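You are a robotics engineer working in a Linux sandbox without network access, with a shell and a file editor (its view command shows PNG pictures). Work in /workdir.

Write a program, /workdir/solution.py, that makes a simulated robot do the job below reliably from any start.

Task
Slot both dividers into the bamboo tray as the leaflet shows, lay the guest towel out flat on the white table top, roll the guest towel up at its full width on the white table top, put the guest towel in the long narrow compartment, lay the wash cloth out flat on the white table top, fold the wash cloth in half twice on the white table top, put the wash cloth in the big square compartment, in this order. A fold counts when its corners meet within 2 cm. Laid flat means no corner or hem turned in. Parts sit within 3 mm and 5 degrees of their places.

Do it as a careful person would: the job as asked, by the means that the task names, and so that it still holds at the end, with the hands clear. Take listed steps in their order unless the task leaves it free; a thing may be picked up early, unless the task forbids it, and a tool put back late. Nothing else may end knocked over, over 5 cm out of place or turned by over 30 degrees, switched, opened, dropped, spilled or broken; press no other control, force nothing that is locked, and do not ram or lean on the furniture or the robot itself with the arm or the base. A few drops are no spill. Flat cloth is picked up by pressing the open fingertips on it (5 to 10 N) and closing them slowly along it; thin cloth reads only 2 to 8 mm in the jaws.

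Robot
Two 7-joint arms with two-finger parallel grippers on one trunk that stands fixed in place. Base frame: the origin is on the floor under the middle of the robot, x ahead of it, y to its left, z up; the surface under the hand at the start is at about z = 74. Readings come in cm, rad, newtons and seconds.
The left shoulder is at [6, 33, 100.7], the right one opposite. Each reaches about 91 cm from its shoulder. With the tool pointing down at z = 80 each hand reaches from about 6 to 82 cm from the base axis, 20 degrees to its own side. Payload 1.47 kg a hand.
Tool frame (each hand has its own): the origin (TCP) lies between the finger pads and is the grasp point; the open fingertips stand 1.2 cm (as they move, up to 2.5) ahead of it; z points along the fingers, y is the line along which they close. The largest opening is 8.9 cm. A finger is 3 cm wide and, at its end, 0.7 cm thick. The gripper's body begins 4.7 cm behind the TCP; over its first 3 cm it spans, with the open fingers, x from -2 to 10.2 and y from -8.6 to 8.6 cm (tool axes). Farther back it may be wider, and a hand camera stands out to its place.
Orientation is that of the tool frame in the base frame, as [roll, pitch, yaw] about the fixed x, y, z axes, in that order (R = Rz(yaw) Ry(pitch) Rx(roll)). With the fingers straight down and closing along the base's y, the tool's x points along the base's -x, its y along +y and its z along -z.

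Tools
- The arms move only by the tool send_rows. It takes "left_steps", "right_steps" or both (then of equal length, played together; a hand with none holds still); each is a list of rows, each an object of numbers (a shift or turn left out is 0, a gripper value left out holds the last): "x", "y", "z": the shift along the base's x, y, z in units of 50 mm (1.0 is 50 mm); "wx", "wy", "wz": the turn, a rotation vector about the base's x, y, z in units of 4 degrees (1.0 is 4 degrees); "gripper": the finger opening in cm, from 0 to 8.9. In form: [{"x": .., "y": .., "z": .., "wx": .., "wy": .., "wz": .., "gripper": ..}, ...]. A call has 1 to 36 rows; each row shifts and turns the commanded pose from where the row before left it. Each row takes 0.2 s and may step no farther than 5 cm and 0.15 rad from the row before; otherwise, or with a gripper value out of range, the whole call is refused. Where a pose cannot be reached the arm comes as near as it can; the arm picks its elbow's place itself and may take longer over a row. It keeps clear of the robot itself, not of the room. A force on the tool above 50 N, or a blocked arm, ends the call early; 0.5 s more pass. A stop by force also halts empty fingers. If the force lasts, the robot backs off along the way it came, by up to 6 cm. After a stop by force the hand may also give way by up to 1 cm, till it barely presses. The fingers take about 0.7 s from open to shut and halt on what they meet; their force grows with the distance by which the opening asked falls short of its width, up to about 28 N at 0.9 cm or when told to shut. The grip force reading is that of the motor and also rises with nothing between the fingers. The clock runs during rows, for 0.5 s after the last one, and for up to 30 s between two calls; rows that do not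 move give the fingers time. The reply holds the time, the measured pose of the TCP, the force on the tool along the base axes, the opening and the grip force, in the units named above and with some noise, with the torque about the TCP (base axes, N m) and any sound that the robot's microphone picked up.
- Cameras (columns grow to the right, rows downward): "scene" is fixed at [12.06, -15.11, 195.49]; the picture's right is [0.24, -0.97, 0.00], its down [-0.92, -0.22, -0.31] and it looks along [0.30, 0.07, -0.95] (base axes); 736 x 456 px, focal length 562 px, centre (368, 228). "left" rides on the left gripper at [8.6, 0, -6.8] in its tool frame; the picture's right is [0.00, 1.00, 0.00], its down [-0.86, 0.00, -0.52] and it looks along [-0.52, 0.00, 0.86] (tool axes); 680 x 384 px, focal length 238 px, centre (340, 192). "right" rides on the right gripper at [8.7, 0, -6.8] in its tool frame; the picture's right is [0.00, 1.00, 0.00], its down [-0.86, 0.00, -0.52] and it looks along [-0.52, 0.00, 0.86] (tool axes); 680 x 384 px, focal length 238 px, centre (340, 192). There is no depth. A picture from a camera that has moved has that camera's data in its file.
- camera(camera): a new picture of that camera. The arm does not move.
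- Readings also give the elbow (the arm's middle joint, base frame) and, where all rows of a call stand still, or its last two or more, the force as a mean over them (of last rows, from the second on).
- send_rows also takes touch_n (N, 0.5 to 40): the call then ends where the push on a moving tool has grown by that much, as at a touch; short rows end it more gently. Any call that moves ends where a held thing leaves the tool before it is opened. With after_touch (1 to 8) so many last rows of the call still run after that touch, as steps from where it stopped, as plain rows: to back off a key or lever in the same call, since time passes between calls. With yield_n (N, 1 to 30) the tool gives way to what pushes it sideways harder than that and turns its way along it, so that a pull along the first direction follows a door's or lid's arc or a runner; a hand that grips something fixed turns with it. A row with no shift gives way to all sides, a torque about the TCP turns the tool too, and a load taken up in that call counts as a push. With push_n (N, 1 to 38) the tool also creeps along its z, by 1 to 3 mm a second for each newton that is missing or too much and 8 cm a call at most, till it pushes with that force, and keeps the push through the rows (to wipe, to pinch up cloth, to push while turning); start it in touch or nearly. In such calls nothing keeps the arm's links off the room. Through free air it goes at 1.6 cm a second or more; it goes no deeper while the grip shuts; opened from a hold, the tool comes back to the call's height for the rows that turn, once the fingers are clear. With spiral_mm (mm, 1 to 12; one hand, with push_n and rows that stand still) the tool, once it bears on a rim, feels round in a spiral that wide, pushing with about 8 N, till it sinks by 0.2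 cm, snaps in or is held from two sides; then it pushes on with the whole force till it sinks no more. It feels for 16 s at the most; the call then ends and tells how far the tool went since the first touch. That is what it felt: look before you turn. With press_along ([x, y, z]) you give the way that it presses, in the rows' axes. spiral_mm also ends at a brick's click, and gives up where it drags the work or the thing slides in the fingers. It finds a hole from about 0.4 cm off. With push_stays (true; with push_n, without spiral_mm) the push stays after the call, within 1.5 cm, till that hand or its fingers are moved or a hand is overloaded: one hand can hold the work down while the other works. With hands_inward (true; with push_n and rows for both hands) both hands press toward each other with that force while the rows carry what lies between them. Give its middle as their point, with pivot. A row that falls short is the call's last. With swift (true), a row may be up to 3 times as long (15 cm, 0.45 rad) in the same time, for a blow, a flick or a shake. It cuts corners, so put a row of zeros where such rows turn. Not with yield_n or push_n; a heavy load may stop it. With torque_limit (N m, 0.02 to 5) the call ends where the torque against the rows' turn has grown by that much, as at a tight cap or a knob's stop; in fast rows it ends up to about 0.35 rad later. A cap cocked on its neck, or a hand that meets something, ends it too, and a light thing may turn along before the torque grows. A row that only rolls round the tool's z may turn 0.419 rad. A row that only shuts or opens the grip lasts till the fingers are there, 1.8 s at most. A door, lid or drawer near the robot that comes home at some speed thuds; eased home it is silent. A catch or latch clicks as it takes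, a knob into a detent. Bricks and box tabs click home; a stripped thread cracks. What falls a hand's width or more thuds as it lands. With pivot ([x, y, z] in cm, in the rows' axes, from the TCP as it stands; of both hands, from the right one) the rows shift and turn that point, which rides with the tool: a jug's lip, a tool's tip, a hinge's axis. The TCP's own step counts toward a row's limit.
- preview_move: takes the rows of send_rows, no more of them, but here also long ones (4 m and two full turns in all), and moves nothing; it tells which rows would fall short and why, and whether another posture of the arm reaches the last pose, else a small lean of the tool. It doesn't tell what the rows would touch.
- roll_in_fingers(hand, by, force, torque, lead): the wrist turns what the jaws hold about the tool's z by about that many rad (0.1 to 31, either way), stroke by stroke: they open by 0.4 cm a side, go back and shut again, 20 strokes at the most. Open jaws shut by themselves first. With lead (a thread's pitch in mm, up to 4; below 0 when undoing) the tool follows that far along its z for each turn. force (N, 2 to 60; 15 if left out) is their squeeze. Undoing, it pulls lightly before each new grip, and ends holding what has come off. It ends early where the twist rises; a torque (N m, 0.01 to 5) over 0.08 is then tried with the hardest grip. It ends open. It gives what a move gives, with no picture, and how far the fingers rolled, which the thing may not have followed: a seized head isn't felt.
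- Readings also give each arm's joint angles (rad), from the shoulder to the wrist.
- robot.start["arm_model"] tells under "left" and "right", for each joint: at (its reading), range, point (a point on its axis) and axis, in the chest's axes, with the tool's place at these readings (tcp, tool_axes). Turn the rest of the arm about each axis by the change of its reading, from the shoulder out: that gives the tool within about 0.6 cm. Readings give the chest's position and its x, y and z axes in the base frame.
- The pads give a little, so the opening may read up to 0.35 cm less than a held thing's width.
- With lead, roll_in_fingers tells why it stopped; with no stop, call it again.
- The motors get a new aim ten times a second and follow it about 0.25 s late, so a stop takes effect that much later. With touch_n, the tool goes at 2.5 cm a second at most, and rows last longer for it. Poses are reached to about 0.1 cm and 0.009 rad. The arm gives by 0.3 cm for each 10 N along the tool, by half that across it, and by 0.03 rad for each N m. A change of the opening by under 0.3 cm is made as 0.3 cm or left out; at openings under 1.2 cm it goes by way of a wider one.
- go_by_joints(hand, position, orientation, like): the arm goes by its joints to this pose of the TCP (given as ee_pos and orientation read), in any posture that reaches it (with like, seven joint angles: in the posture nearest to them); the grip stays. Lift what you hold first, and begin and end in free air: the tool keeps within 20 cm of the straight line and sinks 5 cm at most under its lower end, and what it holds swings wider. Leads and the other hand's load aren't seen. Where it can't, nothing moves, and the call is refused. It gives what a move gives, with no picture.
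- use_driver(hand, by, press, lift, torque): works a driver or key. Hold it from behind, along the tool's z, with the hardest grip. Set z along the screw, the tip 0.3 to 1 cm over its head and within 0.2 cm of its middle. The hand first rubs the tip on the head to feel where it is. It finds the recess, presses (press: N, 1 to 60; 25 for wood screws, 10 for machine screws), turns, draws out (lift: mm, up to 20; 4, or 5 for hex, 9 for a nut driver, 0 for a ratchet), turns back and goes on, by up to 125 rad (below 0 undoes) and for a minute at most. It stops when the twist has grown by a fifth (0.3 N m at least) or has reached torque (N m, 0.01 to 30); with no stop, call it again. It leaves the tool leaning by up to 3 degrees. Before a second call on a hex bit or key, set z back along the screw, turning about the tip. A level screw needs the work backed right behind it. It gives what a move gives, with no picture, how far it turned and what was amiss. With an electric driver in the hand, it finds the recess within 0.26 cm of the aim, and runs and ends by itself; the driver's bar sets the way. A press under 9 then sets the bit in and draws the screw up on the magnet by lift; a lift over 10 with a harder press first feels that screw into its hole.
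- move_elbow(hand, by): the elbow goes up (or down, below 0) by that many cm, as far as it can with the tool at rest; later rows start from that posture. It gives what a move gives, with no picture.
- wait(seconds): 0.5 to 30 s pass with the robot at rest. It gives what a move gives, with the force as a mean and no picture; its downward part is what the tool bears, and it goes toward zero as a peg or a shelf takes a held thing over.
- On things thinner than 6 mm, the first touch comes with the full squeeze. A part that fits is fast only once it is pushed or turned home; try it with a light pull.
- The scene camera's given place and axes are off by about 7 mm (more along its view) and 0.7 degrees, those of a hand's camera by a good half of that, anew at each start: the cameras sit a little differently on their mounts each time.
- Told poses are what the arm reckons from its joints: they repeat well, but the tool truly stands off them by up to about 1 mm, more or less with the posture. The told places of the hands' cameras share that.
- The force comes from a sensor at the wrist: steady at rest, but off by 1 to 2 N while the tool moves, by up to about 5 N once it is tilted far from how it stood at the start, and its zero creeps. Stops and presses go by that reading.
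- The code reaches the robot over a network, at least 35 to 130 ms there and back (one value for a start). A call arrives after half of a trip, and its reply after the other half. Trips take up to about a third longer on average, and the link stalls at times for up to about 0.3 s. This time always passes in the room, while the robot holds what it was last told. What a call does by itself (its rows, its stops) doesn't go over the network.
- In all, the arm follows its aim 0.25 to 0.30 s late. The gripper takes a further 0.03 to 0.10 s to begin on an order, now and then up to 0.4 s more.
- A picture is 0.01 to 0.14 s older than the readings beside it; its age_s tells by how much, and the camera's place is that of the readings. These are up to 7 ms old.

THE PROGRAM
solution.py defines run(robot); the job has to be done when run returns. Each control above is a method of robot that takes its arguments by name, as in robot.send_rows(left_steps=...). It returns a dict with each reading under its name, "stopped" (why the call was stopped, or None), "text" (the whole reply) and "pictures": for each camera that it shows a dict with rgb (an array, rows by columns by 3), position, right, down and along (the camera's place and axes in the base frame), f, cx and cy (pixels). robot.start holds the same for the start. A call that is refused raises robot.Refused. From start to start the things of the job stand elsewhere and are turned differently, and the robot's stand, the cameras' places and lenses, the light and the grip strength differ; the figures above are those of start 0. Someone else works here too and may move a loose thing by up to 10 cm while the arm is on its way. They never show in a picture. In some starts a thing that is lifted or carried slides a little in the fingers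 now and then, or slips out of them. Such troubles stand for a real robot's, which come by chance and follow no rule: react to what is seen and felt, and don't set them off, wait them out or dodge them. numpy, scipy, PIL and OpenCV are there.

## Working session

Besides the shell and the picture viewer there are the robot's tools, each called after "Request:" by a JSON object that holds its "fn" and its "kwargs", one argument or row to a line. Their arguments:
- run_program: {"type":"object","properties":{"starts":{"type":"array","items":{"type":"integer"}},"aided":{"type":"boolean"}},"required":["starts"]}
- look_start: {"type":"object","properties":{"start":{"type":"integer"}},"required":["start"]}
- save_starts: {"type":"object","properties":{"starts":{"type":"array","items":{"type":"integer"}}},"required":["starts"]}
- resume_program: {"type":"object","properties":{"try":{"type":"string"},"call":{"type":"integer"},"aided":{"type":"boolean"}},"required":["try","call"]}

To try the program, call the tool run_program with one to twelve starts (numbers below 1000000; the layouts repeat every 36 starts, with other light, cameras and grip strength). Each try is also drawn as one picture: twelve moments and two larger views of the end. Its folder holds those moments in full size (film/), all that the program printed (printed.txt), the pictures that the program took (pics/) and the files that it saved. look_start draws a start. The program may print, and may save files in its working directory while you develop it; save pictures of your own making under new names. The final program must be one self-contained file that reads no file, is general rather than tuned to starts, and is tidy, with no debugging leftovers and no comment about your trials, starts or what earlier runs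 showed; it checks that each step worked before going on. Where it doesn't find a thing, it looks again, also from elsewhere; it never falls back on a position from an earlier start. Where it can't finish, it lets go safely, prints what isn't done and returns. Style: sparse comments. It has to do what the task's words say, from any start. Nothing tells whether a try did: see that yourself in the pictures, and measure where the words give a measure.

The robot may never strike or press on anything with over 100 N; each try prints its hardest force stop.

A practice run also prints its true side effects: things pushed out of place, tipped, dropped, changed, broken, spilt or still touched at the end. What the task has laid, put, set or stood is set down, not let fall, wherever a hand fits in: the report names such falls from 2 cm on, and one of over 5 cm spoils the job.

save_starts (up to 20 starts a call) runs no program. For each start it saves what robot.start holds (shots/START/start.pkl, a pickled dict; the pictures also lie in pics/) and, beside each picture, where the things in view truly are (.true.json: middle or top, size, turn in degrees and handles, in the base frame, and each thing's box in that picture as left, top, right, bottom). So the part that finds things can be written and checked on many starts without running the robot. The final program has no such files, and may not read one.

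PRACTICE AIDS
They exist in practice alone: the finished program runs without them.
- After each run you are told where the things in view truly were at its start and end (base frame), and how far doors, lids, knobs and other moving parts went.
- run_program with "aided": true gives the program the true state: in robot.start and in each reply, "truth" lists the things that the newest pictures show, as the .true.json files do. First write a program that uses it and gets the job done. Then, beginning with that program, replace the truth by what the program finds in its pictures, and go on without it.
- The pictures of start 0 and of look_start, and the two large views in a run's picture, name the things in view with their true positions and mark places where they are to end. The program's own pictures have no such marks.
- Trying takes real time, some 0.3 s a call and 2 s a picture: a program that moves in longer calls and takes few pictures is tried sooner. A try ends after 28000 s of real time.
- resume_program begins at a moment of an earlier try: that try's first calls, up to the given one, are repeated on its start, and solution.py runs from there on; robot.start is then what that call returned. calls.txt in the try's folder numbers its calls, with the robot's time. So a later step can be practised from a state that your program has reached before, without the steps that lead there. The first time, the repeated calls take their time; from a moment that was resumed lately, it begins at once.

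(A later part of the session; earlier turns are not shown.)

Request:
{"fn": "run_program", "kwargs": {
  "starts": [1392,1393,1394,1395,1396,1397,1398,1399,1400,1401,1402,1403]
}}

```text
start 1392: the program ran to its end; ended at 2406 s after 960 calls; force stops 0; side effects: none; picture: runs/079_start1392/film.png
truly, at the start (base frame, cm): bamboo tray middle [46.3, -50.0, 76.2], turned -103.0 degrees; long divider middle [66.2, -5.7, 76.9], turned -80.0 degrees; short divider middle [61.6, -6.5, 76.9], turned -80.0 degrees; guest towel middle [38.0, 30.8, 76.2], its own corners [[27.0, 26.5, 74.4], [37.2, 21.4, 76.0], [51.3, 21.4, 74.4], [29.8, 33.7, 79.0]], 28% lying open; white table top top [59.0, -5.0, 74.0], turned -90.0 degrees; long narrow compartment top [48.5, -40.2, 74.6], turned -103.0 degrees; wash cloth middle [63.1, 28.6, 75.9], its own corners [[69.7, 17.3, 74.3], [65.1, 30.3, 74.3], [63.3, 39.9, 74.3], [53.0, 22.4, 74.8]], 33% lying open; big square compartment top [38.9, -53.5, 74.6], turned -103.0 degrees; divider rack middle [64.2, -6.8, 74.9], turned -80.0 degrees
truly, at the end (base frame, cm): bamboo tray middle [46.6, -50.1, 76.2], turned -103.0 degrees; long divider middle [47.7, -45.5, 77.1], turned -13.0 degrees; short divider middle [49.2, -55.7, 77.1], turned 77.0 degrees; guest towel middle [49.0, -40.2, 77.0], its own corners [[61.5, -41.3, 75.8], [39.4, -36.1, 74.9], [43.6, -35.6, 74.9], [60.0, -38.2, 74.9]], 18% lying open; white table top top [59.0, -5.0, 74.0], turned -90.0 degrees; long narrow compartment top [48.9, -40.3, 74.6], turned -103.0 degrees; wash cloth middle [39.8, -53.2, 75.8], its own corners [[43.7, -61.9, 75.5], [44.0, -61.5, 76.2], [44.5, -60.3, 76.9], [44.2, -60.7, 74.9]], 27% lying open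; big square compartment top [39.2, -53.5, 74.6], turned -103.0 degrees

start 1393: the program ran to its end; ended at 1236 s after 532 calls; force stops 0; side effects: none; picture: runs/079_start1393/film.png
truly, at the start (base frame, cm): bamboo tray middle [52.4, -50.3, 76.2], turned 7.0 degrees; long divider middle [65.4, -14.2, 76.9], turned -67.0 degrees; short divider middle [61.1, -16.0, 76.9], turned -67.0 degrees; guest towel middle [42.8, 27.0, 76.2], its own corners [[31.6, 23.2, 74.4], [43.7, 17.2, 77.5], [55.6, 16.8, 74.4], [34.6, 30.3, 79.1]], 29% lying open; white table top top [64.0, -10.0, 74.0], turned -90.0 degrees; long narrow compartment top [42.4, -51.4, 74.6], turned 7.0 degrees; wash cloth middle [71.7, 18.9, 76.1], its own corners [[78.3, 7.2, 74.3], [73.8, 21.0, 74.2], [72.5, 29.1, 74.9], [64.2, 13.9, 74.8]], 29% lying open; big square compartment top [58.2, -56.2, 74.6], turned 7.0 degrees; divider rack middle [63.7, -15.7, 74.9], turned -67.0 degrees
truly, at the end (base frame, cm): bamboo tray middle [52.3, -50.3, 76.2], turned 7.0 degrees; long divider middle [47.8, -50.9, 77.1], turned 97.0 degrees; short divider middle [56.9, -46.0, 77.1], turned -173.0 degrees; guest towel middle [42.3, -52.0, 76.7], its own corners [[40.1, -64.7, 76.2], [40.1, -39.4, 76.7], [46.0, -43.5, 74.9], [45.8, -65.3, 74.9]], 20% lying open; white table top top [64.0, -10.0, 74.0], turned -90.0 degrees; long narrow compartment top [42.3, -51.5, 74.6], turned 7.0 degrees; wash cloth middle [58.7, -55.2, 76.2], its own corners [[65.3, -62.1, 76.2], [64.9, -60.8, 75.5], [64.6, -60.9, 74.9], [65.3, -60.4, 76.7]], 25% lying open; big square compartment top [58.1, -56.2, 74.6], turned 7.0 degrees

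start 1394: the program ran to its end; ended at 762 s after 328 calls; force stops 4, the hardest at 67 N; side effects: none; picture: runs/079_start1394/film.png
truly, at the start (base frame, cm): bamboo tray middle [58.8, -41.8, 76.2], turned -6.0 degrees; long divider middle [85.6, 0.7, 76.5], turned -80.0 degrees; short divider middle [68.0, 0.3, 76.9], turned -114.0 degrees; guest towel middle [47.7, 35.3, 76.2], its own corners [[36.5, 32.6, 74.5], [47.0, 25.0, 77.1], [58.9, 24.5, 74.7], [39.0, 38.6, 78.8]], 28% lying open; white table top top [69.0, 0.0, 74.0], turned -90.0 degrees; long narrow compartment top [48.8, -40.8, 74.6], turned -6.0 degrees; wash cloth middle [75.1, 29.0, 76.1], its own corners [[82.5, 17.8, 74.3], [77.5, 31.2, 74.2], [75.8, 39.5, 74.7], [67.6, 24.5, 74.8]], 30% lying open; big square compartment top [63.2, -48.8, 74.6], turned -6.0 degrees; divider rack middle [70.0, -1.4, 74.9], turned -114.0 degrees
truly, at the end (base frame, cm): bamboo tray middle [58.8, -42.0, 76.2], turned -5.0 degrees; long divider middle [54.2, -41.5, 77.1], turned 85.0 degrees; short divider middle [64.3, -38.6, 77.1], turned 175.0 degrees; guest towel middle [44.8, 24.0, 75.4], its own corners [[47.6, 10.9, 74.3], [49.6, 37.8, 74.3], [41.9, 37.4, 76.8], [42.6, 10.3, 76.7]], 29% lying open; white table top top [69.0, 0.0, 74.0], turned -90.0 degrees; long narrow compartment top [48.8, -41.0, 74.6], turned -5.0 degrees; wash cloth middle [80.1, 58.8, 75.6], its own corners [[90.3, 52.1, 74.6], [80.7, 62.1, 74.3], [70.6, 65.5, 74.3], [81.7, 47.8, 74.8]], 36% lying open; big square compartment top [63.2, -48.9, 74.6], turned -5.0 degrees
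Stopped: the left arm is stuck. Not done: laying out, rolling and stowing the guest towel; laying out, folding and stowing the wash cloth

start 1395: the program ran to its end; ended at 903 s after 417 calls; force stops 0; side effects: none; picture: runs/079_start1395/film.png
truly, at the start (base frame, cm): bamboo tray middle [51.4, -38.9, 76.2], turned -87.0 degrees; long divider middle [68.3, -4.5, 76.9], turned -93.0 degrees; short divider middle [63.7, -4.2, 76.9], turned -93.0 degrees; guest towel middle [42.2, 35.7, 76.1], its own corners [[31.3, 32.6, 74.4], [41.8, 25.0, 77.3], [54.1, 25.3, 74.6], [33.6, 39.3, 77.7]], 29% lying open; white table top top [64.0, -5.0, 74.0], turned -90.0 degrees; long narrow compartment top [50.9, -28.9, 74.6], turned -87.0 degrees; wash cloth middle [74.3, 24.8, 76.0], its own corners [[80.2, 13.2, 74.3], [76.9, 26.4, 74.3], [77.1, 35.2, 74.9], [63.7, 18.9, 74.8]], 33% lying open; big square compartment top [45.2, -44.3, 74.6], turned -87.0 degrees; divider rack middle [66.1, -5.1, 74.9], turned -93.0 degrees
truly, at the end (base frame, cm): bamboo tray middle [51.4, -38.8, 76.2], turned -87.0 degrees; long divider middle [51.1, -34.2, 77.1], turned 3.0 degrees; short divider middle [55.4, -43.6, 77.1], turned 93.0 degrees; guest towel middle [51.0, -28.8, 76.8], its own corners [[62.8, -26.8, 74.9], [42.1, -28.2, 74.8], [38.4, -27.7, 75.1], [62.4, -29.1, 76.7]], 19% lying open; white table top top [64.0, -5.0, 74.0], turned -90.0 degrees; wash cloth middle [45.4, -43.3, 75.8], its own corners [[51.2, -50.0, 76.0], [52.6, -47.9, 76.7], [52.4, -49.1, 74.9], [52.7, -49.5, 75.9]], 27% lying open; big square compartment top [45.2, -44.2, 74.6], turned -87.0 degrees

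start 1396: the program ran to its end; ended at 1232 s after 528 calls; force stops 0; side effects: none; picture: runs/079_start1396/film.png
truly, at the start (base frame, cm): bamboo tray middle [59.2, -64.5, 76.2], turned -89.0 degrees; long divider middle [68.7, -29.4, 76.9], turned -93.0 degrees; short divider middle [64.1, -29.1, 76.9], turned -93.0 degrees; guest towel middle [47.0, 15.9, 76.1], its own corners [[36.2, 11.0, 74.5], [50.2, 5.6, 77.1], [59.4, 7.1, 74.7], [40.1, 19.5, 76.4]], 28% lying open; white table top top [69.0, -20.0, 74.0], turned -90.0 degrees; long narrow compartment top [59.0, -54.4, 74.6], turned -89.0 degrees; wash cloth middle [76.2, 13.7, 75.9], its own corners [[86.8, 5.0, 74.3], [77.9, 16.0, 74.2], [74.1, 24.6, 74.3], [68.1, 5.5, 74.8]], 33% lying open; big square compartment top [52.8, -69.6, 74.6], turned -89.0 degrees; divider rack middle [66.5, -30.0, 74.9], turned -93.0 degrees
truly, at the end (base frame, cm): bamboo tray middle [59.5, -64.5, 76.2], turned -89.0 degrees; long divider middle [59.4, -59.8, 77.1], turned 1.0 degrees; short divider middle [63.3, -69.3, 77.1], turned 91.0 degrees; guest towel middle [60.0, -54.6, 77.1], its own corners [[71.7, -57.4, 76.7], [48.6, -52.1, 75.1], [47.3, -51.5, 75.8], [71.7, -52.3, 78.7]], 17% lying open; white table top top [69.0, -20.0, 74.0], turned -90.0 degrees; wash cloth middle [54.1, -69.0, 76.1], its own corners [[60.2, -74.8, 76.5], [59.9, -76.2, 75.6], [59.5, -76.0, 74.9], [61.2, -73.4, 75.5]], 24% lying open; big square compartment top [53.1, -69.7, 74.6], turned -89.0 degrees

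start 1397: the program ran to its end; ended at 746 s after 351 calls; force stops 0; side effects: none; picture: runs/079_start1397/film.png
truly, at the start (base frame, cm): bamboo tray middle [52.9, -54.7, 76.2], turned -10.0 degrees; long divider middle [64.9, -14.6, 76.9], turned -72.0 degrees; short divider middle [60.5, -16.0, 76.9], turned -72.0 degrees; guest towel middle [47.3, 19.7, 76.1], its own corners [[36.4, 17.9, 74.5], [46.9, 11.4, 75.1], [57.6, 7.6, 74.8], [39.1, 24.3, 78.1]], 28% lying open; long narrow compartment top [43.0, -52.8, 74.6], turned -10.0 degrees; wash cloth middle [75.3, 19.5, 76.0], its own corners [[83.7, 9.8, 74.3], [77.7, 21.5, 74.3], [76.3, 30.0, 74.5], [65.8, 14.5, 74.8]], 32% lying open; big square compartment top [56.7, -62.0, 74.6], turned -10.0 degrees; divider rack middle [63.1, -16.0, 74.9], turned -72.0 degrees
truly, at the end (base frame, cm): bamboo tray middle [52.8, -54.8, 76.2], turned -10.0 degrees; long divider middle [48.3, -54.0, 77.1], turned 80.0 degrees; short divider middle [58.5, -52.0, 77.1], turned 170.0 degrees; guest towel middle [42.7, -53.1, 76.9], its own corners [[39.5, -63.8, 76.0], [45.1, -42.3, 75.5], [41.1, -46.7, 74.9], [36.5, -63.3, 74.9]], 18% lying open; white table top top [69.0, -15.0, 74.0], turned -90.0 degrees; wash cloth middle [57.7, -61.9, 76.1], its own corners [[61.6, -69.2, 76.6], [61.2, -70.3, 75.9], [61.5, -70.0, 75.4], [61.6, -69.8, 74.9]], 25% lying open

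start 1398: the program ran to its end; ended at 2142 s after 897 calls; force stops 1, the hardest at 51 N; side effects: none; picture: runs/079_start1398/film.png
truly, at the start (base frame, cm): bamboo tray middle [48.7, -39.0, 76.2], turned -3.0 degrees; long divider middle [60.9, 0.1, 76.9], turned -73.0 degrees; short divider middle [56.5, -1.2, 76.9], turned -73.0 degrees; guest towel middle [42.6, 32.6, 76.2], its own corners [[32.2, 27.8, 74.5], [42.6, 22.9, 76.1], [55.3, 23.5, 74.8], [33.8, 35.0, 78.4]], 28% lying open; white table top top [64.0, -5.0, 74.0], turned -90.0 degrees; long narrow compartment top [38.6, -38.6, 74.6], turned -3.0 degrees; wash cloth middle [75.0, 27.3, 75.9], its own corners [[79.4, 14.5, 74.3], [77.4, 28.5, 74.2], [77.8, 37.9, 74.3], [64.4, 23.6, 74.8]], 32% lying open; big square compartment top [53.4, -45.8, 74.6], turned -3.0 degrees; divider rack middle [59.1, -1.2, 74.9], turned -73.0 degrees
truly, at the end (base frame, cm): bamboo tray middle [48.6, -40.3, 76.2], turned -2.0 degrees; long divider middle [44.0, -40.1, 77.1], turned 88.0 degrees; short divider middle [53.9, -36.7, 77.1], turned 178.0 degrees; guest towel middle [38.9, -40.1, 76.7], its own corners [[40.5, -26.9, 77.0], [38.3, -53.1, 77.0], [36.8, -50.2, 74.9], [34.5, -29.5, 74.9]], 19% lying open; white table top top [64.0, -5.0, 74.0], turned -90.0 degrees; long narrow compartment top [38.6, -39.9, 74.6], turned -2.0 degrees; wash cloth middle [54.1, -46.5, 76.0], its own corners [[59.4, -54.2, 75.4], [60.2, -52.9, 74.9], [60.0, -52.6, 76.7], [59.7, -53.7, 76.2]], 25% lying open; big square compartment top [53.4, -47.0, 74.6], turned -2.0 degrees

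start 1399: the program ran to its end; ended at 912 s after 392 calls; force stops 0; side effects: none; picture: runs/079_start1399/film.png
truly, at the start (base frame, cm): bamboo tray middle [57.5, -51.4, 76.2], turned 0.0 degrees; long divider middle [70.6, -12.8, 76.9], turned -75.0 degrees; short divider middle [66.1, -14.0, 76.9], turned -75.0 degrees; guest towel middle [46.8, 23.1, 76.2], its own corners [[35.7, 18.8, 74.4], [50.2, 15.5, 75.2], [60.9, 14.0, 74.4], [38.4, 25.4, 78.8]], 27% lying open; white table top top [69.0, -10.0, 74.0], turned -90.0 degrees; long narrow compartment top [47.5, -51.4, 74.6], turned 0.0 degrees; wash cloth middle [71.5, 21.7, 76.0], its own corners [[78.3, 10.2, 74.3], [73.3, 23.3, 74.3], [70.5, 32.9, 74.3], [62.7, 16.4, 74.8]], 31% lying open; big square compartment top [62.5, -58.0, 74.6], turned 0.0 degrees; divider rack middle [68.7, -14.1, 74.9], turned -75.0 degrees
truly, at the end (base frame, cm): bamboo tray middle [57.6, -51.5, 76.2], turned 0.0 degrees; long divider middle [53.0, -51.5, 77.1], turned 90.0 degrees; short divider middle [62.7, -47.8, 77.1], turned 180.0 degrees; guest towel middle [47.6, -51.0, 76.9], its own corners [[48.8, -59.2, 74.9], [48.6, -44.8, 74.9], [50.5, -39.5, 75.6], [46.3, -62.8, 76.4]], 18% lying open; white table top top [69.0, -10.0, 74.0], turned -90.0 degrees; long narrow compartment top [47.6, -51.5, 74.6], turned 0.0 degrees; wash cloth middle [63.4, -57.6, 76.3], its own corners [[69.5, -63.3, 76.4], [69.4, -64.4, 75.7], [68.9, -65.0, 75.4], [67.9, -63.9, 74.9]], 25% lying open; big square compartment top [62.6, -58.0, 74.6], turned 0.0 degrees

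start 1400: the program ran to its end; ended at 1332 s after 551 calls; force stops 0; side effects: none; picture: runs/079_start1400/film.png
truly, at the start (base frame, cm): bamboo tray middle [51.5, -42.6, 76.2], turned -173.0 degrees; long divider middle [67.6, -5.9, 76.9], turned -82.0 degrees; short divider middle [63.1, -6.6, 76.9], turned -82.0 degrees; guest towel middle [41.2, 36.4, 76.2], its own corners [[30.2, 32.0, 74.5], [44.6, 29.8, 74.3], [55.2, 27.2, 74.4], [32.7, 38.6, 78.9]], 27% lying open; white table top top [64.0, -5.0, 74.0], turned -90.0 degrees; long narrow compartment top [61.5, -41.4, 74.6], turned -173.0 degrees; wash cloth middle [69.8, 28.2, 76.0], its own corners [[78.2, 19.0, 74.3], [72.3, 30.4, 74.2], [70.9, 38.2, 74.7], [59.8, 20.7, 74.8]], 34% lying open; big square compartment top [45.7, -36.7, 74.6], turned -173.0 degrees; divider rack middle [65.7, -7.0, 74.9], turned -82.0 degrees
truly, at the end (base frame, cm): bamboo tray middle [51.5, -42.4, 76.2], turned -173.0 degrees; long divider middle [56.1, -41.9, 77.1], turned -83.0 degrees; short divider middle [47.1, -46.9, 77.1], turned -173.0 degrees; guest towel middle [61.1, -42.3, 76.7], its own corners [[63.5, -53.1, 74.9], [64.9, -32.4, 74.9], [60.7, -31.5, 74.9], [62.4, -54.5, 75.9]], 19% lying open; white table top top [64.0, -5.0, 74.0], turned -90.0 degrees; long narrow compartment top [61.5, -41.2, 74.6], turned -173.0 degrees; wash cloth middle [46.7, -35.9, 76.2], its own corners [[53.2, -42.2, 74.9], [53.7, -39.8, 74.9], [53.4, -40.8, 76.6], [53.3, -42.4, 75.8]], 24% lying open; big square compartment top [45.7, -36.6, 74.6], turned -173.0 degrees

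start 1401: the program ran to its end; ended at 1421 s after 603 calls; force stops 0; side effects: none; picture: runs/079_start1401/film.png
truly, at the start (base frame, cm): bamboo tray middle [42.6, -19.8, 76.2], turned -177.0 degrees; long divider middle [67.1, -11.0, 76.9], turned -90.0 degrees; short divider middle [62.5, -11.0, 76.9], turned -90.0 degrees; guest towel middle [37.0, 33.7, 76.1], its own corners [[25.9, 30.4, 74.5], [39.1, 23.0, 77.0], [48.7, 23.4, 74.9], [28.3, 36.0, 78.6]], 29% lying open; white table top top [59.0, -5.0, 74.0], turned -90.0 degrees; long narrow compartment top [52.7, -19.2, 74.6], turned -177.0 degrees; wash cloth middle [63.7, 20.4, 76.0], its own corners [[69.4, 9.0, 74.3], [66.1, 21.7, 74.3], [66.6, 31.5, 74.3], [52.8, 15.7, 74.8]], 32% lying open; big square compartment top [37.2, -13.6, 74.6], turned -177.0 degrees; divider rack middle [65.0, -11.8, 74.9], turned -90.0 degrees
truly, at the end (base frame, cm): bamboo tray middle [42.7, -19.6, 76.2], turned -177.0 degrees; long divider middle [47.3, -19.3, 77.1], turned -87.0 degrees; short divider middle [38.0, -23.6, 77.1], turned -177.0 degrees; guest towel middle [53.0, -19.2, 76.8], its own corners [[50.7, -8.1, 74.9], [50.6, -29.4, 74.8], [53.1, -32.5, 76.5], [53.4, -7.4, 75.5]], 19% lying open; white table top top [59.0, -5.0, 74.0], turned -90.0 degrees; long narrow compartment top [52.8, -19.1, 74.6], turned -177.0 degrees; wash cloth middle [38.0, -13.0, 75.8], its own corners [[44.8, -18.2, 77.1], [44.7, -18.9, 75.0], [44.5, -19.9, 75.7], [44.8, -19.4, 76.1]], 26% lying open; big square compartment top [37.3, -13.4, 74.6], turned -177.0 degrees

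start 1402: the program ran to its end; ended at 908 s after 436 calls; force stops 0; side effects: none; picture: runs/079_start1402/film.png
truly, at the start (base frame, cm): bamboo tray middle [51.0, -55.0, 76.2], turned -178.0 degrees; long divider middle [73.8, -11.7, 76.9], turned -67.0 degrees; short divider middle [69.5, -13.5, 76.9], turned -67.0 degrees; guest towel middle [41.8, 21.0, 76.2], its own corners [[30.3, 17.7, 74.5], [42.3, 11.7, 76.3], [53.7, 10.9, 74.6], [33.4, 24.0, 79.0]], 29% lying open; white table top top [64.0, -10.0, 74.0], turned -90.0 degrees; long narrow compartment top [61.1, -54.6, 74.6], turned -178.0 degrees; wash cloth middle [70.7, 17.1, 76.1], its own corners [[73.2, 4.1, 74.3], [73.4, 17.7, 74.3], [75.0, 27.4, 74.3], [61.0, 16.9, 74.7]], 30% lying open; big square compartment top [45.8, -48.7, 74.6], turned -178.0 degrees; divider rack middle [72.1, -13.2, 74.9], turned -67.0 degrees
truly, at the end (base frame, cm): bamboo tray middle [51.2, -55.1, 76.2], turned -178.0 degrees; long divider middle [55.8, -54.9, 77.1], turned -88.0 degrees; short divider middle [46.4, -59.1, 77.1], turned -178.0 degrees; guest towel middle [61.2, -55.0, 76.9], its own corners [[60.1, -68.2, 77.0], [63.9, -44.2, 75.4], [63.2, -48.8, 74.9], [61.7, -65.9, 74.8]], 19% lying open; white table top top [64.0, -10.0, 74.0], turned -90.0 degrees; wash cloth middle [46.4, -48.4, 75.9], its own corners [[53.0, -54.8, 74.9], [52.6, -55.0, 75.4], [52.7, -55.2, 76.0], [52.8, -54.1, 76.9]], 27% lying open; big square compartment top [45.9, -48.8, 74.6], turned -178.0 degrees

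start 1403: the program ran to its end; ended at 3835 s after 1438 calls; force stops 0; side effects: none; picture: runs/079_start1403/film.png
truly, at the start (base frame, cm): bamboo tray middle [52.0, -42.6, 76.2], turned -4.0 degrees; long divider middle [61.3, -4.0, 76.9], turned -81.0 degrees; short divider middle [56.7, -4.7, 76.9], turned -81.0 degrees; guest towel middle [41.3, 35.5, 76.2], its own corners [[30.1, 32.0, 74.5], [43.9, 25.5, 76.9], [54.4, 25.4, 74.5], [32.9, 38.1, 78.8]], 29% lying open; white table top top [64.0, -5.0, 74.0], turned -90.0 degrees; long narrow compartment top [42.0, -41.9, 74.6], turned -4.0 degrees; wash cloth middle [69.9, 27.7, 76.0], its own corners [[80.1, 19.8, 74.3], [71.2, 30.2, 74.2], [66.5, 38.4, 74.3], [63.3, 17.9, 74.8]], 33% lying open; big square compartment top [56.6, -49.4, 74.6], turned -4.0 degrees; divider rack middle [59.3, -5.0, 74.9], turned -81.0 degrees
truly, at the end (base frame, cm): bamboo tray middle [52.1, -42.8, 76.2], turned -4.0 degrees; long divider middle [47.5, -42.5, 77.1], turned 86.0 degrees; short divider middle [57.4, -39.4, 77.1], turned 176.0 degrees; guest towel middle [42.1, -42.2, 76.8], its own corners [[38.5, -54.0, 74.9], [40.8, -34.5, 74.9], [41.9, -28.8, 75.3], [40.8, -53.6, 75.4]], 21% lying open; white table top top [64.0, -5.0, 74.0], turned -90.0 degrees; wash cloth middle [57.6, -49.1, 76.0], its own corners [[63.0, -56.8, 76.0], [63.4, -56.0, 75.4], [62.5, -55.4, 74.9], [63.7, -55.4, 76.5]], 26% lying open; big square compartment top [56.6, -49.6, 74.6], turned -4.0 degrees
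```

```bash
cd /workdir; nproc; for d in runs/079_*; do echo $d $(stat -c %y $d/solution.py | cut -c12-19) $(stat -c %y $d/calls.txt | cut -c12-19) $(ls -t $d/pics | head -1 | xargs -I{} stat -c %y $d/pics/{} | cut -c12-19) $(ls $d/pics/*.png | wc -l); done; cat dev/story.py; cat dev/ends.py; grep -n -i -E "stop|force" runs/079_start1394/calls.txt | tail -30 | cut -c1-260; tail -30 runs/079_start1394/calls.txt | cut -c1-200
```

```text
2
runs/079_start1392 11:20:47 00:00:00 00:00:00 112
runs/079_start1393 11:21:28 00:00:00 00:00:00 71
runs/079_start1394 11:20:44 00:00:00 00:00:00 40
runs/079_start1395 11:21:31 00:00:00 00:00:00 55
runs/079_start1396 11:20:45 00:00:00 00:00:00 68
runs/079_start1397 11:21:18 00:00:00 00:00:00 50
runs/079_start1398 11:21:30 00:00:00 00:00:00 102
runs/079_start1399 11:20:42 00:00:00 00:00:00 54
runs/079_start1400 11:21:31 00:00:00 00:00:00 74
runs/079_start1401 11:21:20 00:00:00 00:00:00 78
runs/079_start1402 11:20:45 00:00:00 00:00:00 63
runs/079_start1403 11:20:44 00:00:00 00:00:00 151
import sys; sys.path[:0]=['/workdir/src','/workdir/dev']
from dv import load, grid, truth0
from wash import *
import glob,json
run,lo,hi=sys.argv[1],int(sys.argv[2]),int(sys.argv[3]); ims=[]
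for s in sys.argv[4:]:
    d=f'/workdir/runs/{run}_start{s}'
    fs=sorted(glob.glob(d+'/pics/*t.json'),key=lambda f:int(f.split('/')[-1].split('_')[0]))
    calls=[l.split() for l in open(d+'/calls.txt') if l.split()[-1]=='camera']
    for f,c in zip(fs[len(fs)-len(calls):],calls):
        j=json.load(open(f)); p=vec(*j['position'])
        if not lo<=float(c[1])<=hi or p[2]<103: continue
        pic=load(f[:-5]+'.png'); m=on_plane(pic,vec(340,150),75)[:2]
        v=View(pic,white_of(pic),np.zeros(6)); sh=[k for k in (Shape.of(v,g) for g in (GREEN,YELLOW)) if k]
        if not sh: continue
        if ims and float(c[1])-last<14 and float(c[1])>last: continue
        last=float(c[1])
        m=min(sh,key=lambda k:norm(k.middle-m)).middle; g=Grid.around(m,24,.48)
        im=sample(pic['rgb'],project(pic,g.points(74.8)))[::-1,::-1]; im=np.clip(im*(215/np.percentile(im,90)),0,255).astype(np.uint8).copy()
        cv2.putText(im,f'c{c[0]} {float(c[1]):.0f}s',(1,9),0,.35,(255,0,0),1); cv2.putText(im,s,(2,97),0,.35,(0,0,255),1); ims.append(im)
grid(ims,14,100)
import sys; sys.path[:0]=['/workdir/src','/workdir/dev']
from dv import load, grid
from wash import *
import glob
ims=[]
for d in sorted(glob.glob(f'/workdir/runs/{sys.argv[1]}_start*')):
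    p=load(sorted(glob.glob(d+'/pics/*_right.png'),key=lambda f:int(f.split('/')[-1].split('_')[0]))[-1])
    im=p['rgb'][0:340,170:510].copy(); im=np.clip(im*(215/np.percentile(im,92)),0,255).astype(np.uint8); cv2.putText(im,d[-4:],(3,18),0,.7,(255,0,0),2); ims.append(im)
grid(ims,4,340)
299 687.4 s send_rows
300 690.3 s send_rows
301 693.2 s send_rows
302 696.3 s send_rows
303 697.9 s send_rows
304 700.2 s send_rows
305 706.2 s send_rows
306 707.4 s send_rows
307 708.2 s send_rows
308 708.2 s camera
309 714.8 s send_rows
310 718.8 s send_rows
311 720.1 s send_rows
312 723.1 s send_rows
313 725.4 s send_rows
314 726.3 s send_rows
315 727.1 s move_elbow
316 729.9 s send_rows
317 730.8 s send_rows
318 731.6 s move_elbow
319 734.2 s send_rows
320 735.2 s send_rows
321 736.1 s move_elbow
322 738.7 s send_rows
323 740.0 s send_rows
324 740.9 s move_elbow
325 744.4 s send_rows
326 754.5 s send_rows
327 757.5 s send_rows
328 762.5 s send_rows
```

View /workdir/runs/079_start1394/film.png

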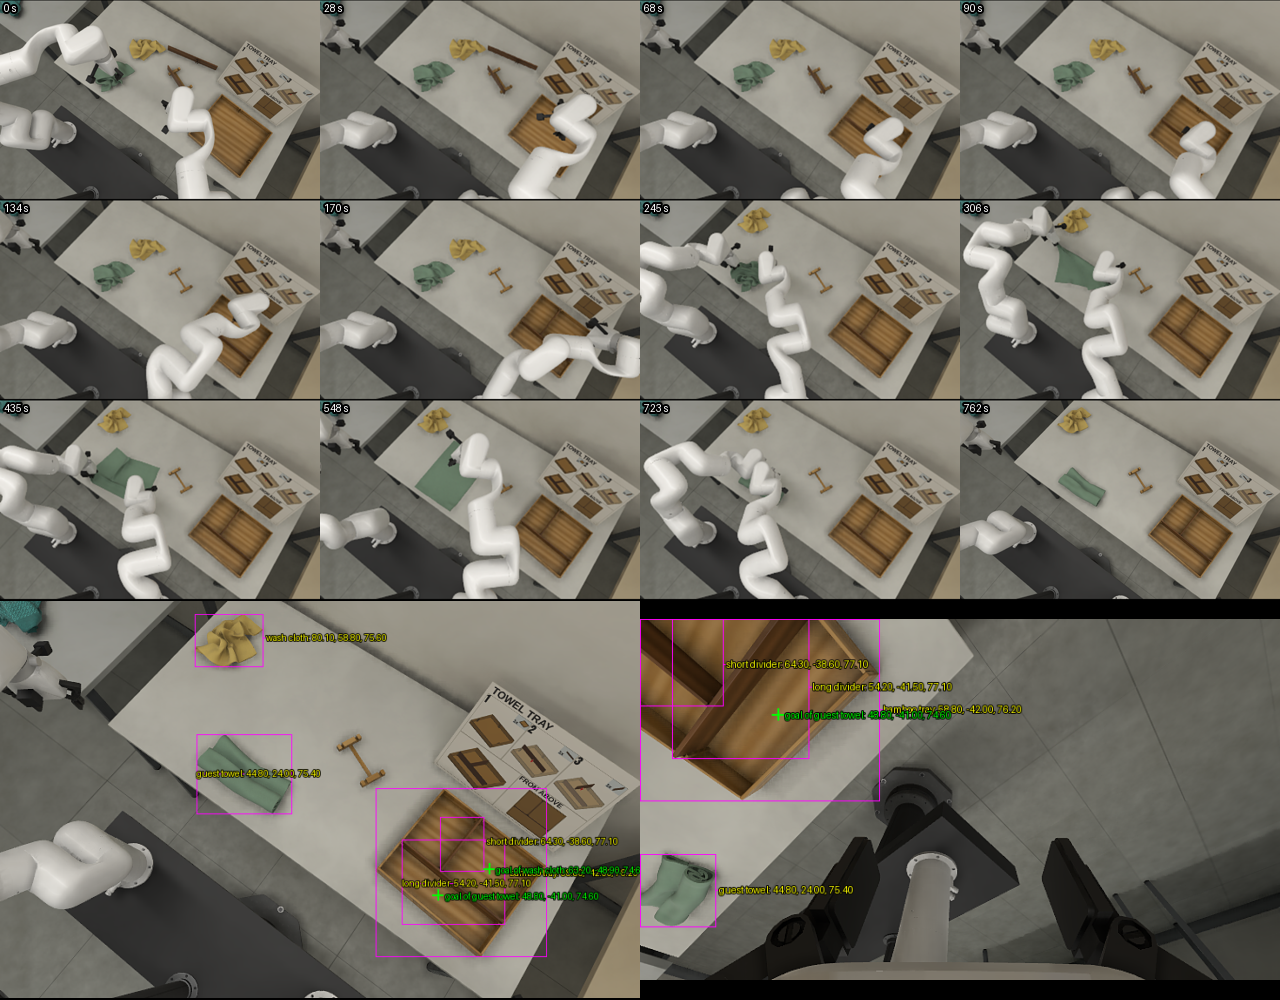

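```bash
cd /workdir; wc -l src/*.py solution.py; cat src/wash.py
```

```text
   241 src/bench.py
   563 src/cloth.py
   257 src/core.py
    21 src/main.py
   333 src/sight.py
   154 src/towel.py
   133 src/wash.py
   320 src/wood.py
  2023 solution.py
  4045 total
from towel import *

# ---------------------------------------------------------------- the wash cloth

SQUARE = vec(5.05, -6.5, 0), vec(19.5, 20.0)
MEET = 1.9  # how far apart the corners of a fold may look


def first_step(view, start, way, z):
    """The first place from `start` along `way` where the shading shows the edge of a layer."""
    s = np.arange(-1, 7, 0.05)
    lines = np.array([[at(start + way * k + perp(way) * j, z) for k in s] for j in np.linspace(-0.3, 0.3, 7)])
    slope = ndimage.gaussian_filter1d(sample(view.light, project(view.pic, lines)).mean(0), 1, order=1) / 0.05
    step = np.abs(slope - ndimage.median_filter(slope, 31, mode="nearest"))
    return start + way * s[(step > 0.2) & (step == ndimage.maximum_filter1d(step, 9)) & (s > 0)].min(initial=7)


def corner_spread(view, corner, z):
    """How far apart the layers' visible corners are. Both axes of the track `corner` point into the cloth."""
    grid = Grid.around(corner.origin, 8, 0.05)
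    cloth = corner.local(grid.xy[grid.opened(grid.closed(view.kinds(grid.points(z)) == YELLOW, 0.3), 0.5)])
    cloth = cloth[(cloth < 4).all(1)]
    if not len(cloth):
        return math.inf
    s = t = 3.2
    for _ in range(2):
        s = corner.local(first_step(view, corner.point(min(s + 2.3, 4), t + 0.8), -corner.u, z))[0]
        t = corner.local(first_step(view, corner.point(s + 0.8, min(t + 2.3, 4)), -corner.v, z))[1]
    return distance.pdist([(s, t)] + [cloth[(cloth @ heading(a)).argmin()] for a in (0.42, 0.79, 1.15)]).max()


class WashCloth(Cloth):
    def __init__(self, bench):
        super().__init__(bench, YELLOW, vec(27.6, 27.6), "wash cloth")

    def raise_edge(self, shape, track, sides, bite, tilt, draw):
        """Lift the edge at the track's start half way over, drawing the cloth back by `draw` first."""
        begin = self.scoop(shape, track, sides, bite, tilt) - draw
        self.stroke(track, {h: (0, t) for h, t in sides.items()},
                    [(begin + draw, 1.5, 0, 0), (begin + 0.8, 3.5, 0, 0), (begin + 3.6, 7, 0, 0),
                     (track.length - draw - 11 - bite, 9, -0.1, 0)], 8)
        self.check_hold(*sides)

    def lay_edge(self, track, goals, bite, height):
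        """Bring the held edge down so that it ends at these (s, t)."""
        spots, lean = {h: (s - bite, t) for h, (s, t) in goals.items()}, -0.4
        self.stroke(track, spots, [(-6.3, 7.5, lean * 0.7, 0), (-2.1, 4.5, lean, 0), (0, height, lean, 0)], 8)
        self.check_hold(*spots)
        self.unhand(track, spots, 0, height, lean, 4.5)
        self.place = track.point(np.mean([s for s, _ in goals.values()]) - 7)

    def first_fold(self, shape):
        """Near hem onto far hem, a little to the right: the second fold moves the inner layer's corner the other way."""
        b, track, sides, bite = self.b, shape.track(AHEAD), {"left": 10.5, "right": -10.5}, 3.5
        draw = max(track.length - track.s_at(max(b.near + 17.5, 51)), 0.5)
        self.raise_edge(shape, track, sides, bite, 0.1, draw)
        b.send({h: [{}] for h in HANDS})
        seen = Shape.of(b.see("right"), self.kind, LYING, Grid.around(track.point(track.length - draw), 24, 0.15))
        if not seen or seen.area < 100:
            raise Slipped(self.name)
        ends = dict(zip(sides, seen.far_edge(track, list(sides.values())) + vec(-0.9, 0.85)))
        across = Track(track.origin, track.v)
        hem = shape.ends(across, -2.5)
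        shift = np.clip(seen.ends(across, 2.5 - ends["right"])[0] - hem[0], -3, 3) - 1.4
        stretch = dict(zip(sides, np.clip(27.7 - np.ptp(hem), 0, 0.8) * vec(1.1, 0.35)))
        self.lay_edge(track, {h: (ends[h], t + shift + stretch[h]) for h, t in sides.items()}, bite, 1.4)
        grid = Grid.around(self.look().middle, 22, 0.15)
        shape = Shape.of(self.view, self.kind, TABLE + 0.7, grid)
        return shape if self.halved(shape) else None

    def corners_meet(self, hand, corner, z):
        eye = corner.point(1, 1)
        view = self.b.look(hand, eye_pose(at(eye, z + 18.5), self.b.bearing(hand, eye)), 88)
        return corner_spread(view, corner, z) < MEET

    def halved(self, shape):
        """Whether the two layers lie smooth with their corners together."""
        track = shape.track(AHEAD)
        if abs(track.length - 13.8) > 0.8 or abs(track.breadth - 28.2) > 0.9 or shape.creases(self.view, 2.3) > 3:
            return False
        self.b.rest("left")
        if not self.corners_meet("right", Track(track.point(track.length, -track.breadth / 2), track.v), shape.z):
            return False
        self.b.rest("right")
        return self.corners_meet("left", Track(track.point(track.length, track.breadth / 2), -track.u), shape.z)

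    def second_fold(self, shape):
        """The left end onto the right one, held near its loose corners."""
        track, side, bite = shape.track(-LEFTWARD), 4.2, 3.5
        self.b.rest("right")
        self.raise_edge(shape, track, {"left": side}, bite, 0.14, 0)
        self.lay_edge(track, {"left": (shape.ends(track, side)[1] + 1.05, side)}, bite, 1.9)
        self.b.rest("left")
        self.view = self.b.look_down("right", self.place, 30, 0.9)
        return self.quartered(TABLE, 14.8, 5)

    def quartered(self, base, longest, rumpled):
        """Its outline in the last view, if it is square and its four loose corners lie together."""
        shape = Shape.of(self.view, self.kind, base + 1.6, Grid.around(self.place, 17, 0.1))
        if not shape:
            return None
        track = shape.track(LEFTWARD)
        square = 170 < shape.area < 210 and track.length < longest and abs(track.breadth - 13.8) < 1.1
        good = (square and shape.creases(self.view, 2.8) < rumpled
                and self.corners_meet("right", Track(track.point(0, -track.breadth / 2), track.u), shape.z))
        return shape if good else None

    def shape_up(self, shape):
        """Fold it twice. Returns its outline, or None if its corners do not meet."""
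        shape = self.first_fold(shape)
        return shape and self.attempt(self.second_fold, shape)

    def stow(self, shape):
        """Pinch a ridge through all its layers, lower it so that the loose corners trail, and press the ridge out."""
        b, track = self.b, shape.track(LEFTWARD)
        line, spot = Track(track.point(track.length / 2), track.v), (1.5, 1.4)
        yaw = b.yaw("right", line.origin, angle(line.v), math.pi)

        def over(s, t, z):
            u = heading(angle(line.u) + wrap(b.tray.yaw - angle(line.u), math.pi / 2))
            tip = at(Track(b.tray.point(SQUARE[0])[:2], u).point(spot[0] + 0.5 + s, spot[1] + t), FLOOR + z)
            return self.reaching("right", tip, yaw + wrap(angle(u) - angle(line.u)), way=perp(u))

        if not self.pinch({"right": Pinch(line.point(*spot), line.u)}, {"right": yaw}, 8.0, 6, push=8):
            raise Missed(self.name)
        width, height = b.width("right"), self.tip("right")[2] - TABLE
        self.stroke(line, {"right": spot}, [(0, 3, 0, 0), (0, 18, 0, 0)], 8)
        way = (-8, 1, 18), (-8, 1, 8.5), (-5, 0.65, 6.5), (-1.5, -0.25, 3.5), (0, -0.8, height + 0.3)
        self.over_tray(lambda: over(*way[0]))
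        b.go({"right": [over(*p) for p in way]}, 8)
        b.send({"right": [{}] + [{"gripper": float(g)} for g in np.linspace(width, 8.5, 8)[1:]] + [{}]}, push_n=8)
        b.go({"right": moved(b.pose("right"), dz=8)}, 10)
        return self.in_tray(*SQUARE, 2.0) and self.quartered(FLOOR, 15.1, 12)
```

```bash
cd /workdir; cat src/core.py
```

```text
import collections
import itertools
import math
import re

import cv2
import numpy as np
from scipy import ndimage, stats
from scipy.spatial import distance
from scipy.spatial.transform import Rotation

HANDS = ("left", "right")
UP = np.array([0.0, 0.0, 1.0])
OPEN = 8.9


class Failed(Exception):
    pass


class Slipped(Exception):
    pass


class Missed(Slipped):
    pass


class Blocked(Exception):
    pass


# ---------------------------------------------------------------- geometry

def vec(*v):
    return np.array(v, float)


def unit(v):
    v = np.asarray(v, float)
    return v / max(np.linalg.norm(v), 1e-9)


def norm(v):
    return float(np.linalg.norm(v))


def heading(a):
    return vec(math.cos(a), math.sin(a))


def angle(v):
    return math.atan2(v[1], v[0])


def perp(v):
    return vec(-v[1], v[0])


def wrap(a, period=2 * math.pi):
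    return (a + period / 2) % period - period / 2


def at(xy, z):
    return vec(xy[0], xy[1], z)


def turn(rotvec):
    return Rotation.from_rotvec(rotvec).as_matrix()


def rotvec(R):
    return Rotation.from_matrix(R).as_rotvec()


def down(yaw, lean=None):
    """Fingers down, camera toward `yaw`; `lean` tips the fingers that way by its length in rad."""
    c, s = math.cos(yaw), math.sin(yaw)
    R = np.array([[c, s, 0], [s, -c, 0], [0, 0, -1.0]])
    return R if lean is None else turn(vec(lean[1], -lean[0], 0)) @ R


def split(R):
    """The (yaw, lean) that `down` turns into R."""
    z = R[:, 2]
    lean = unit(z[:2]) * math.acos(np.clip(-z[2], -1, 1))
    return angle((turn(vec(-lean[1], lean[0], 0)) @ R)[:, 0]), lean


def project(pic, pts):
    d = np.asarray(pts, float) - pic["position"]
    depth = np.maximum(d @ pic["along"], 1e-3)
    return np.stack([pic["cx"] + pic["f"] * (d @ pic["right"]) / depth,
                     pic["cy"] + pic["f"] * (d @ pic["down"]) / depth], -1) - 0.5


def rays(pic, px):
    px = np.asarray(px, float) + 0.5
    return (pic["along"] + (px[..., :1] - pic["cx"]) / pic["f"] * pic["right"]
            + (px[..., 1:] - pic["cy"]) / pic["f"] * pic["down"])


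def on_plane(pic, px, z):
    d = rays(pic, px)
    return pic["position"] + d * ((z - pic["position"][2]) / np.minimum(d[..., 2:], -1e-3))


# ---------------------------------------------------------------- arms

def axis_turn(a, q):
    K = np.array([[0, -a[2], a[1]], [a[2], 0, -a[0]], [-a[1], a[0], 0]])
    return np.eye(3) + math.sin(q) * K + (1 - math.cos(q)) * K @ K


class Kinematics:
    def __init__(self, model, chest):
        self.q0 = np.array(model["at"])
        self.low, self.high = np.array(model["range"]).T
        self.points = np.array(model["point"]) + chest
        self.axes = np.array([unit(a) for a in model["axis"]])
        self.tcp = np.array(model["tcp"]) + chest
        self.tool = Rotation.from_matrix(np.array(model["tool_axes"]).T).as_matrix()
        self.shoulder = self.points[0]
        wrist = self.points[5]
        self.arm = norm(self.points[3] - self.shoulder) + norm(wrist - self.points[3])
        offset = self.tcp - wrist
        self.along = float(offset @ self.tool[:, 2])
        self.aside = math.sqrt(max(norm(offset) ** 2 - self.along ** 2, 0))

    def forward(self, q):
        R, t, points, axes = np.eye(3), np.zeros(3), [], []
        for p, a, dq in zip(self.points, self.axes, q - self.q0):
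            points.append(R @ p + t)
            axes.append(R @ a)
            step = axis_turn(a, dq)
            t = t + R @ (p - step @ p)
            R = R @ step
        return R @ self.tcp + t, R @ self.tool, np.array(points), np.array(axes)

    def slack(self, p, R):
        """How much farther the arm could stretch at this pose."""
        v = p - R[:, 2] * self.along - self.shoulder
        axial = float(v @ R[:, 2])
        radial = math.sqrt(max(v @ v - axial ** 2, 0))
        return self.arm - math.hypot(axial, radial - self.aside)


class Rig:
    """Both arms. A pose is [x, y, z, yaw, lean x, lean y, opening]."""

    def __init__(self, robot):
        self.robot = robot
        self.now = robot.start
        chest = np.array(self.now["chest position"])
        self.arms = {h: Kinematics(self.now["arm_model"][h], chest) for h in HANDS}
        self.grip = {h: min(self.now[h + "_grip_width"], OPEN) for h in HANDS}
        self.short_row = None

    def tool(self, hand):
        return (np.array(self.now[hand + "_ee_pos"], float),
                Rotation.from_euler("xyz", self.now[hand + "_orientation"]).as_matrix())

    def bearing(self, hand, p):
        """The yaw at which the last joint stands near its middle."""
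        return angle(np.asarray(p)[:2] - self.arms[hand].shoulder[:2]) + (0.2 if hand == "right" else -0.2)

    def pose(self, hand):
        p, R = self.tool(hand)
        yaw, lean = split(R)
        q7 = self.now[hand + "_joint angles"][6]
        guess = self.bearing(hand, p) + (q7 if hand == "left" else -q7)
        return vec(*p, guess + wrap(yaw - guess), *lean, self.grip[hand])

    def width(self, hand):
        return self.now[hand + "_grip_width"]

    def force(self, hand):
        return np.array(self.now[hand + "_force"], float)

    def take(self, reply):
        self.now = {**self.now, **reply}
        return reply

    def rows(self, paths, speed):
        last = {h: self.pose(h) for h in paths}
        rows, legs = {h: [] for h in paths}, []
        for k in range(len(next(iter(paths.values())))):
            count = 1
            for h in paths:
                d = paths[h][k] - last[h]
                count = max(count, norm(d[:3]) / min(speed * 0.2, 4.9),
                            (abs(d[3]) + norm(d[4:6])) / min(0.145, 0.03 + speed * 0.012))
            count = math.ceil(count - 1e-6)
            legs += [k] * count
            for h in paths:
                a, b = last[h], np.asarray(paths[h][k], float)
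                for i in range(count):
                    u, v = a + (b - a) * i / count, a + (b - a) * (i + 1) / count
                    w = rotvec(down(v[3], v[4:6]) @ down(u[3], u[4:6]).T) / math.radians(4)
                    d = (v - u)[:3] / 5
                    rows[h].append(dict(zip(("x", "y", "z", "wx", "wy", "wz", "gripper"),
                                            map(float, (*d, *w, np.clip(v[6], 0, OPEN))))))
                last[h] = b
        return rows, legs

    def send(self, rows, **options):
        for k in range(0, len(next(iter(rows.values()))), 36):
            reply = self.take(self.robot.send_rows(**{h + "_steps": r[k:k + 36] for h, r in rows.items()}, **options))
            for h, r in rows.items():
                for row in r[k:k + 36]:
                    self.grip[h] = row.get("gripper", self.grip[h])
            if "left the tool" in (reply["stopped"] or ""):
                raise Slipped(reply["stopped"])
            short = re.search(r"out of reach[^:]*: row (\d+)", reply["text"])
            if reply["stopped"] or short:
                self.short_row = k + int(short[1]) - 1 if short else None
                return reply["stopped"] or "out of reach"
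        return None

    def move(self, paths, speed=22, **options):
        return self.send(self.rows({h: np.atleast_2d(p) for h, p in paths.items()}, speed)[0], **options)

    def go(self, paths, speed=24):
        """A move that should meet nothing. A waypoint out of reach is passed as nearly as may be."""
        paths = {h: np.atleast_2d(p) for h, p in paths.items()}
        while len(next(iter(paths.values()))):
            rows, legs = self.rows(paths, speed)
            stop = self.send(rows)
            if not stop:
                return
            if "out of reach" not in stop:
                raise Blocked(stop)
            paths = {h: p[legs[self.short_row] + 1:] for h, p in paths.items()}

    def feel(self, hand):
        """Force and torque on the tool at rest."""
        self.send({hand: [{}, {}]})
        return self.force(hand), np.array(self.now[hand + "_wrist_torque"], float)

    def picture(self, camera):
        return self.take(self.robot.camera(camera=camera))["pictures"][camera]


def tip_reach(opening):
    """How far the fingertips stand ahead of the TCP."""
    return float(np.interp(opening, [0, 2, 3, 4.5, 6, 7.5, OPEN], [2.5, 2.55, 2.5, 2.36, 2.1, 1.73, 1.23]))


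def pose(p, yaw, lean=(0, 0), grip=OPEN):
    return vec(*p, yaw, *lean, grip)


def moved(P, dx=0.0, dy=0.0, dz=0.0, grip=None):
    Q = P + vec(dx, dy, dz, 0, 0, 0, 0)
    if grip is not None:
        Q[6] = grip
    return Q
```

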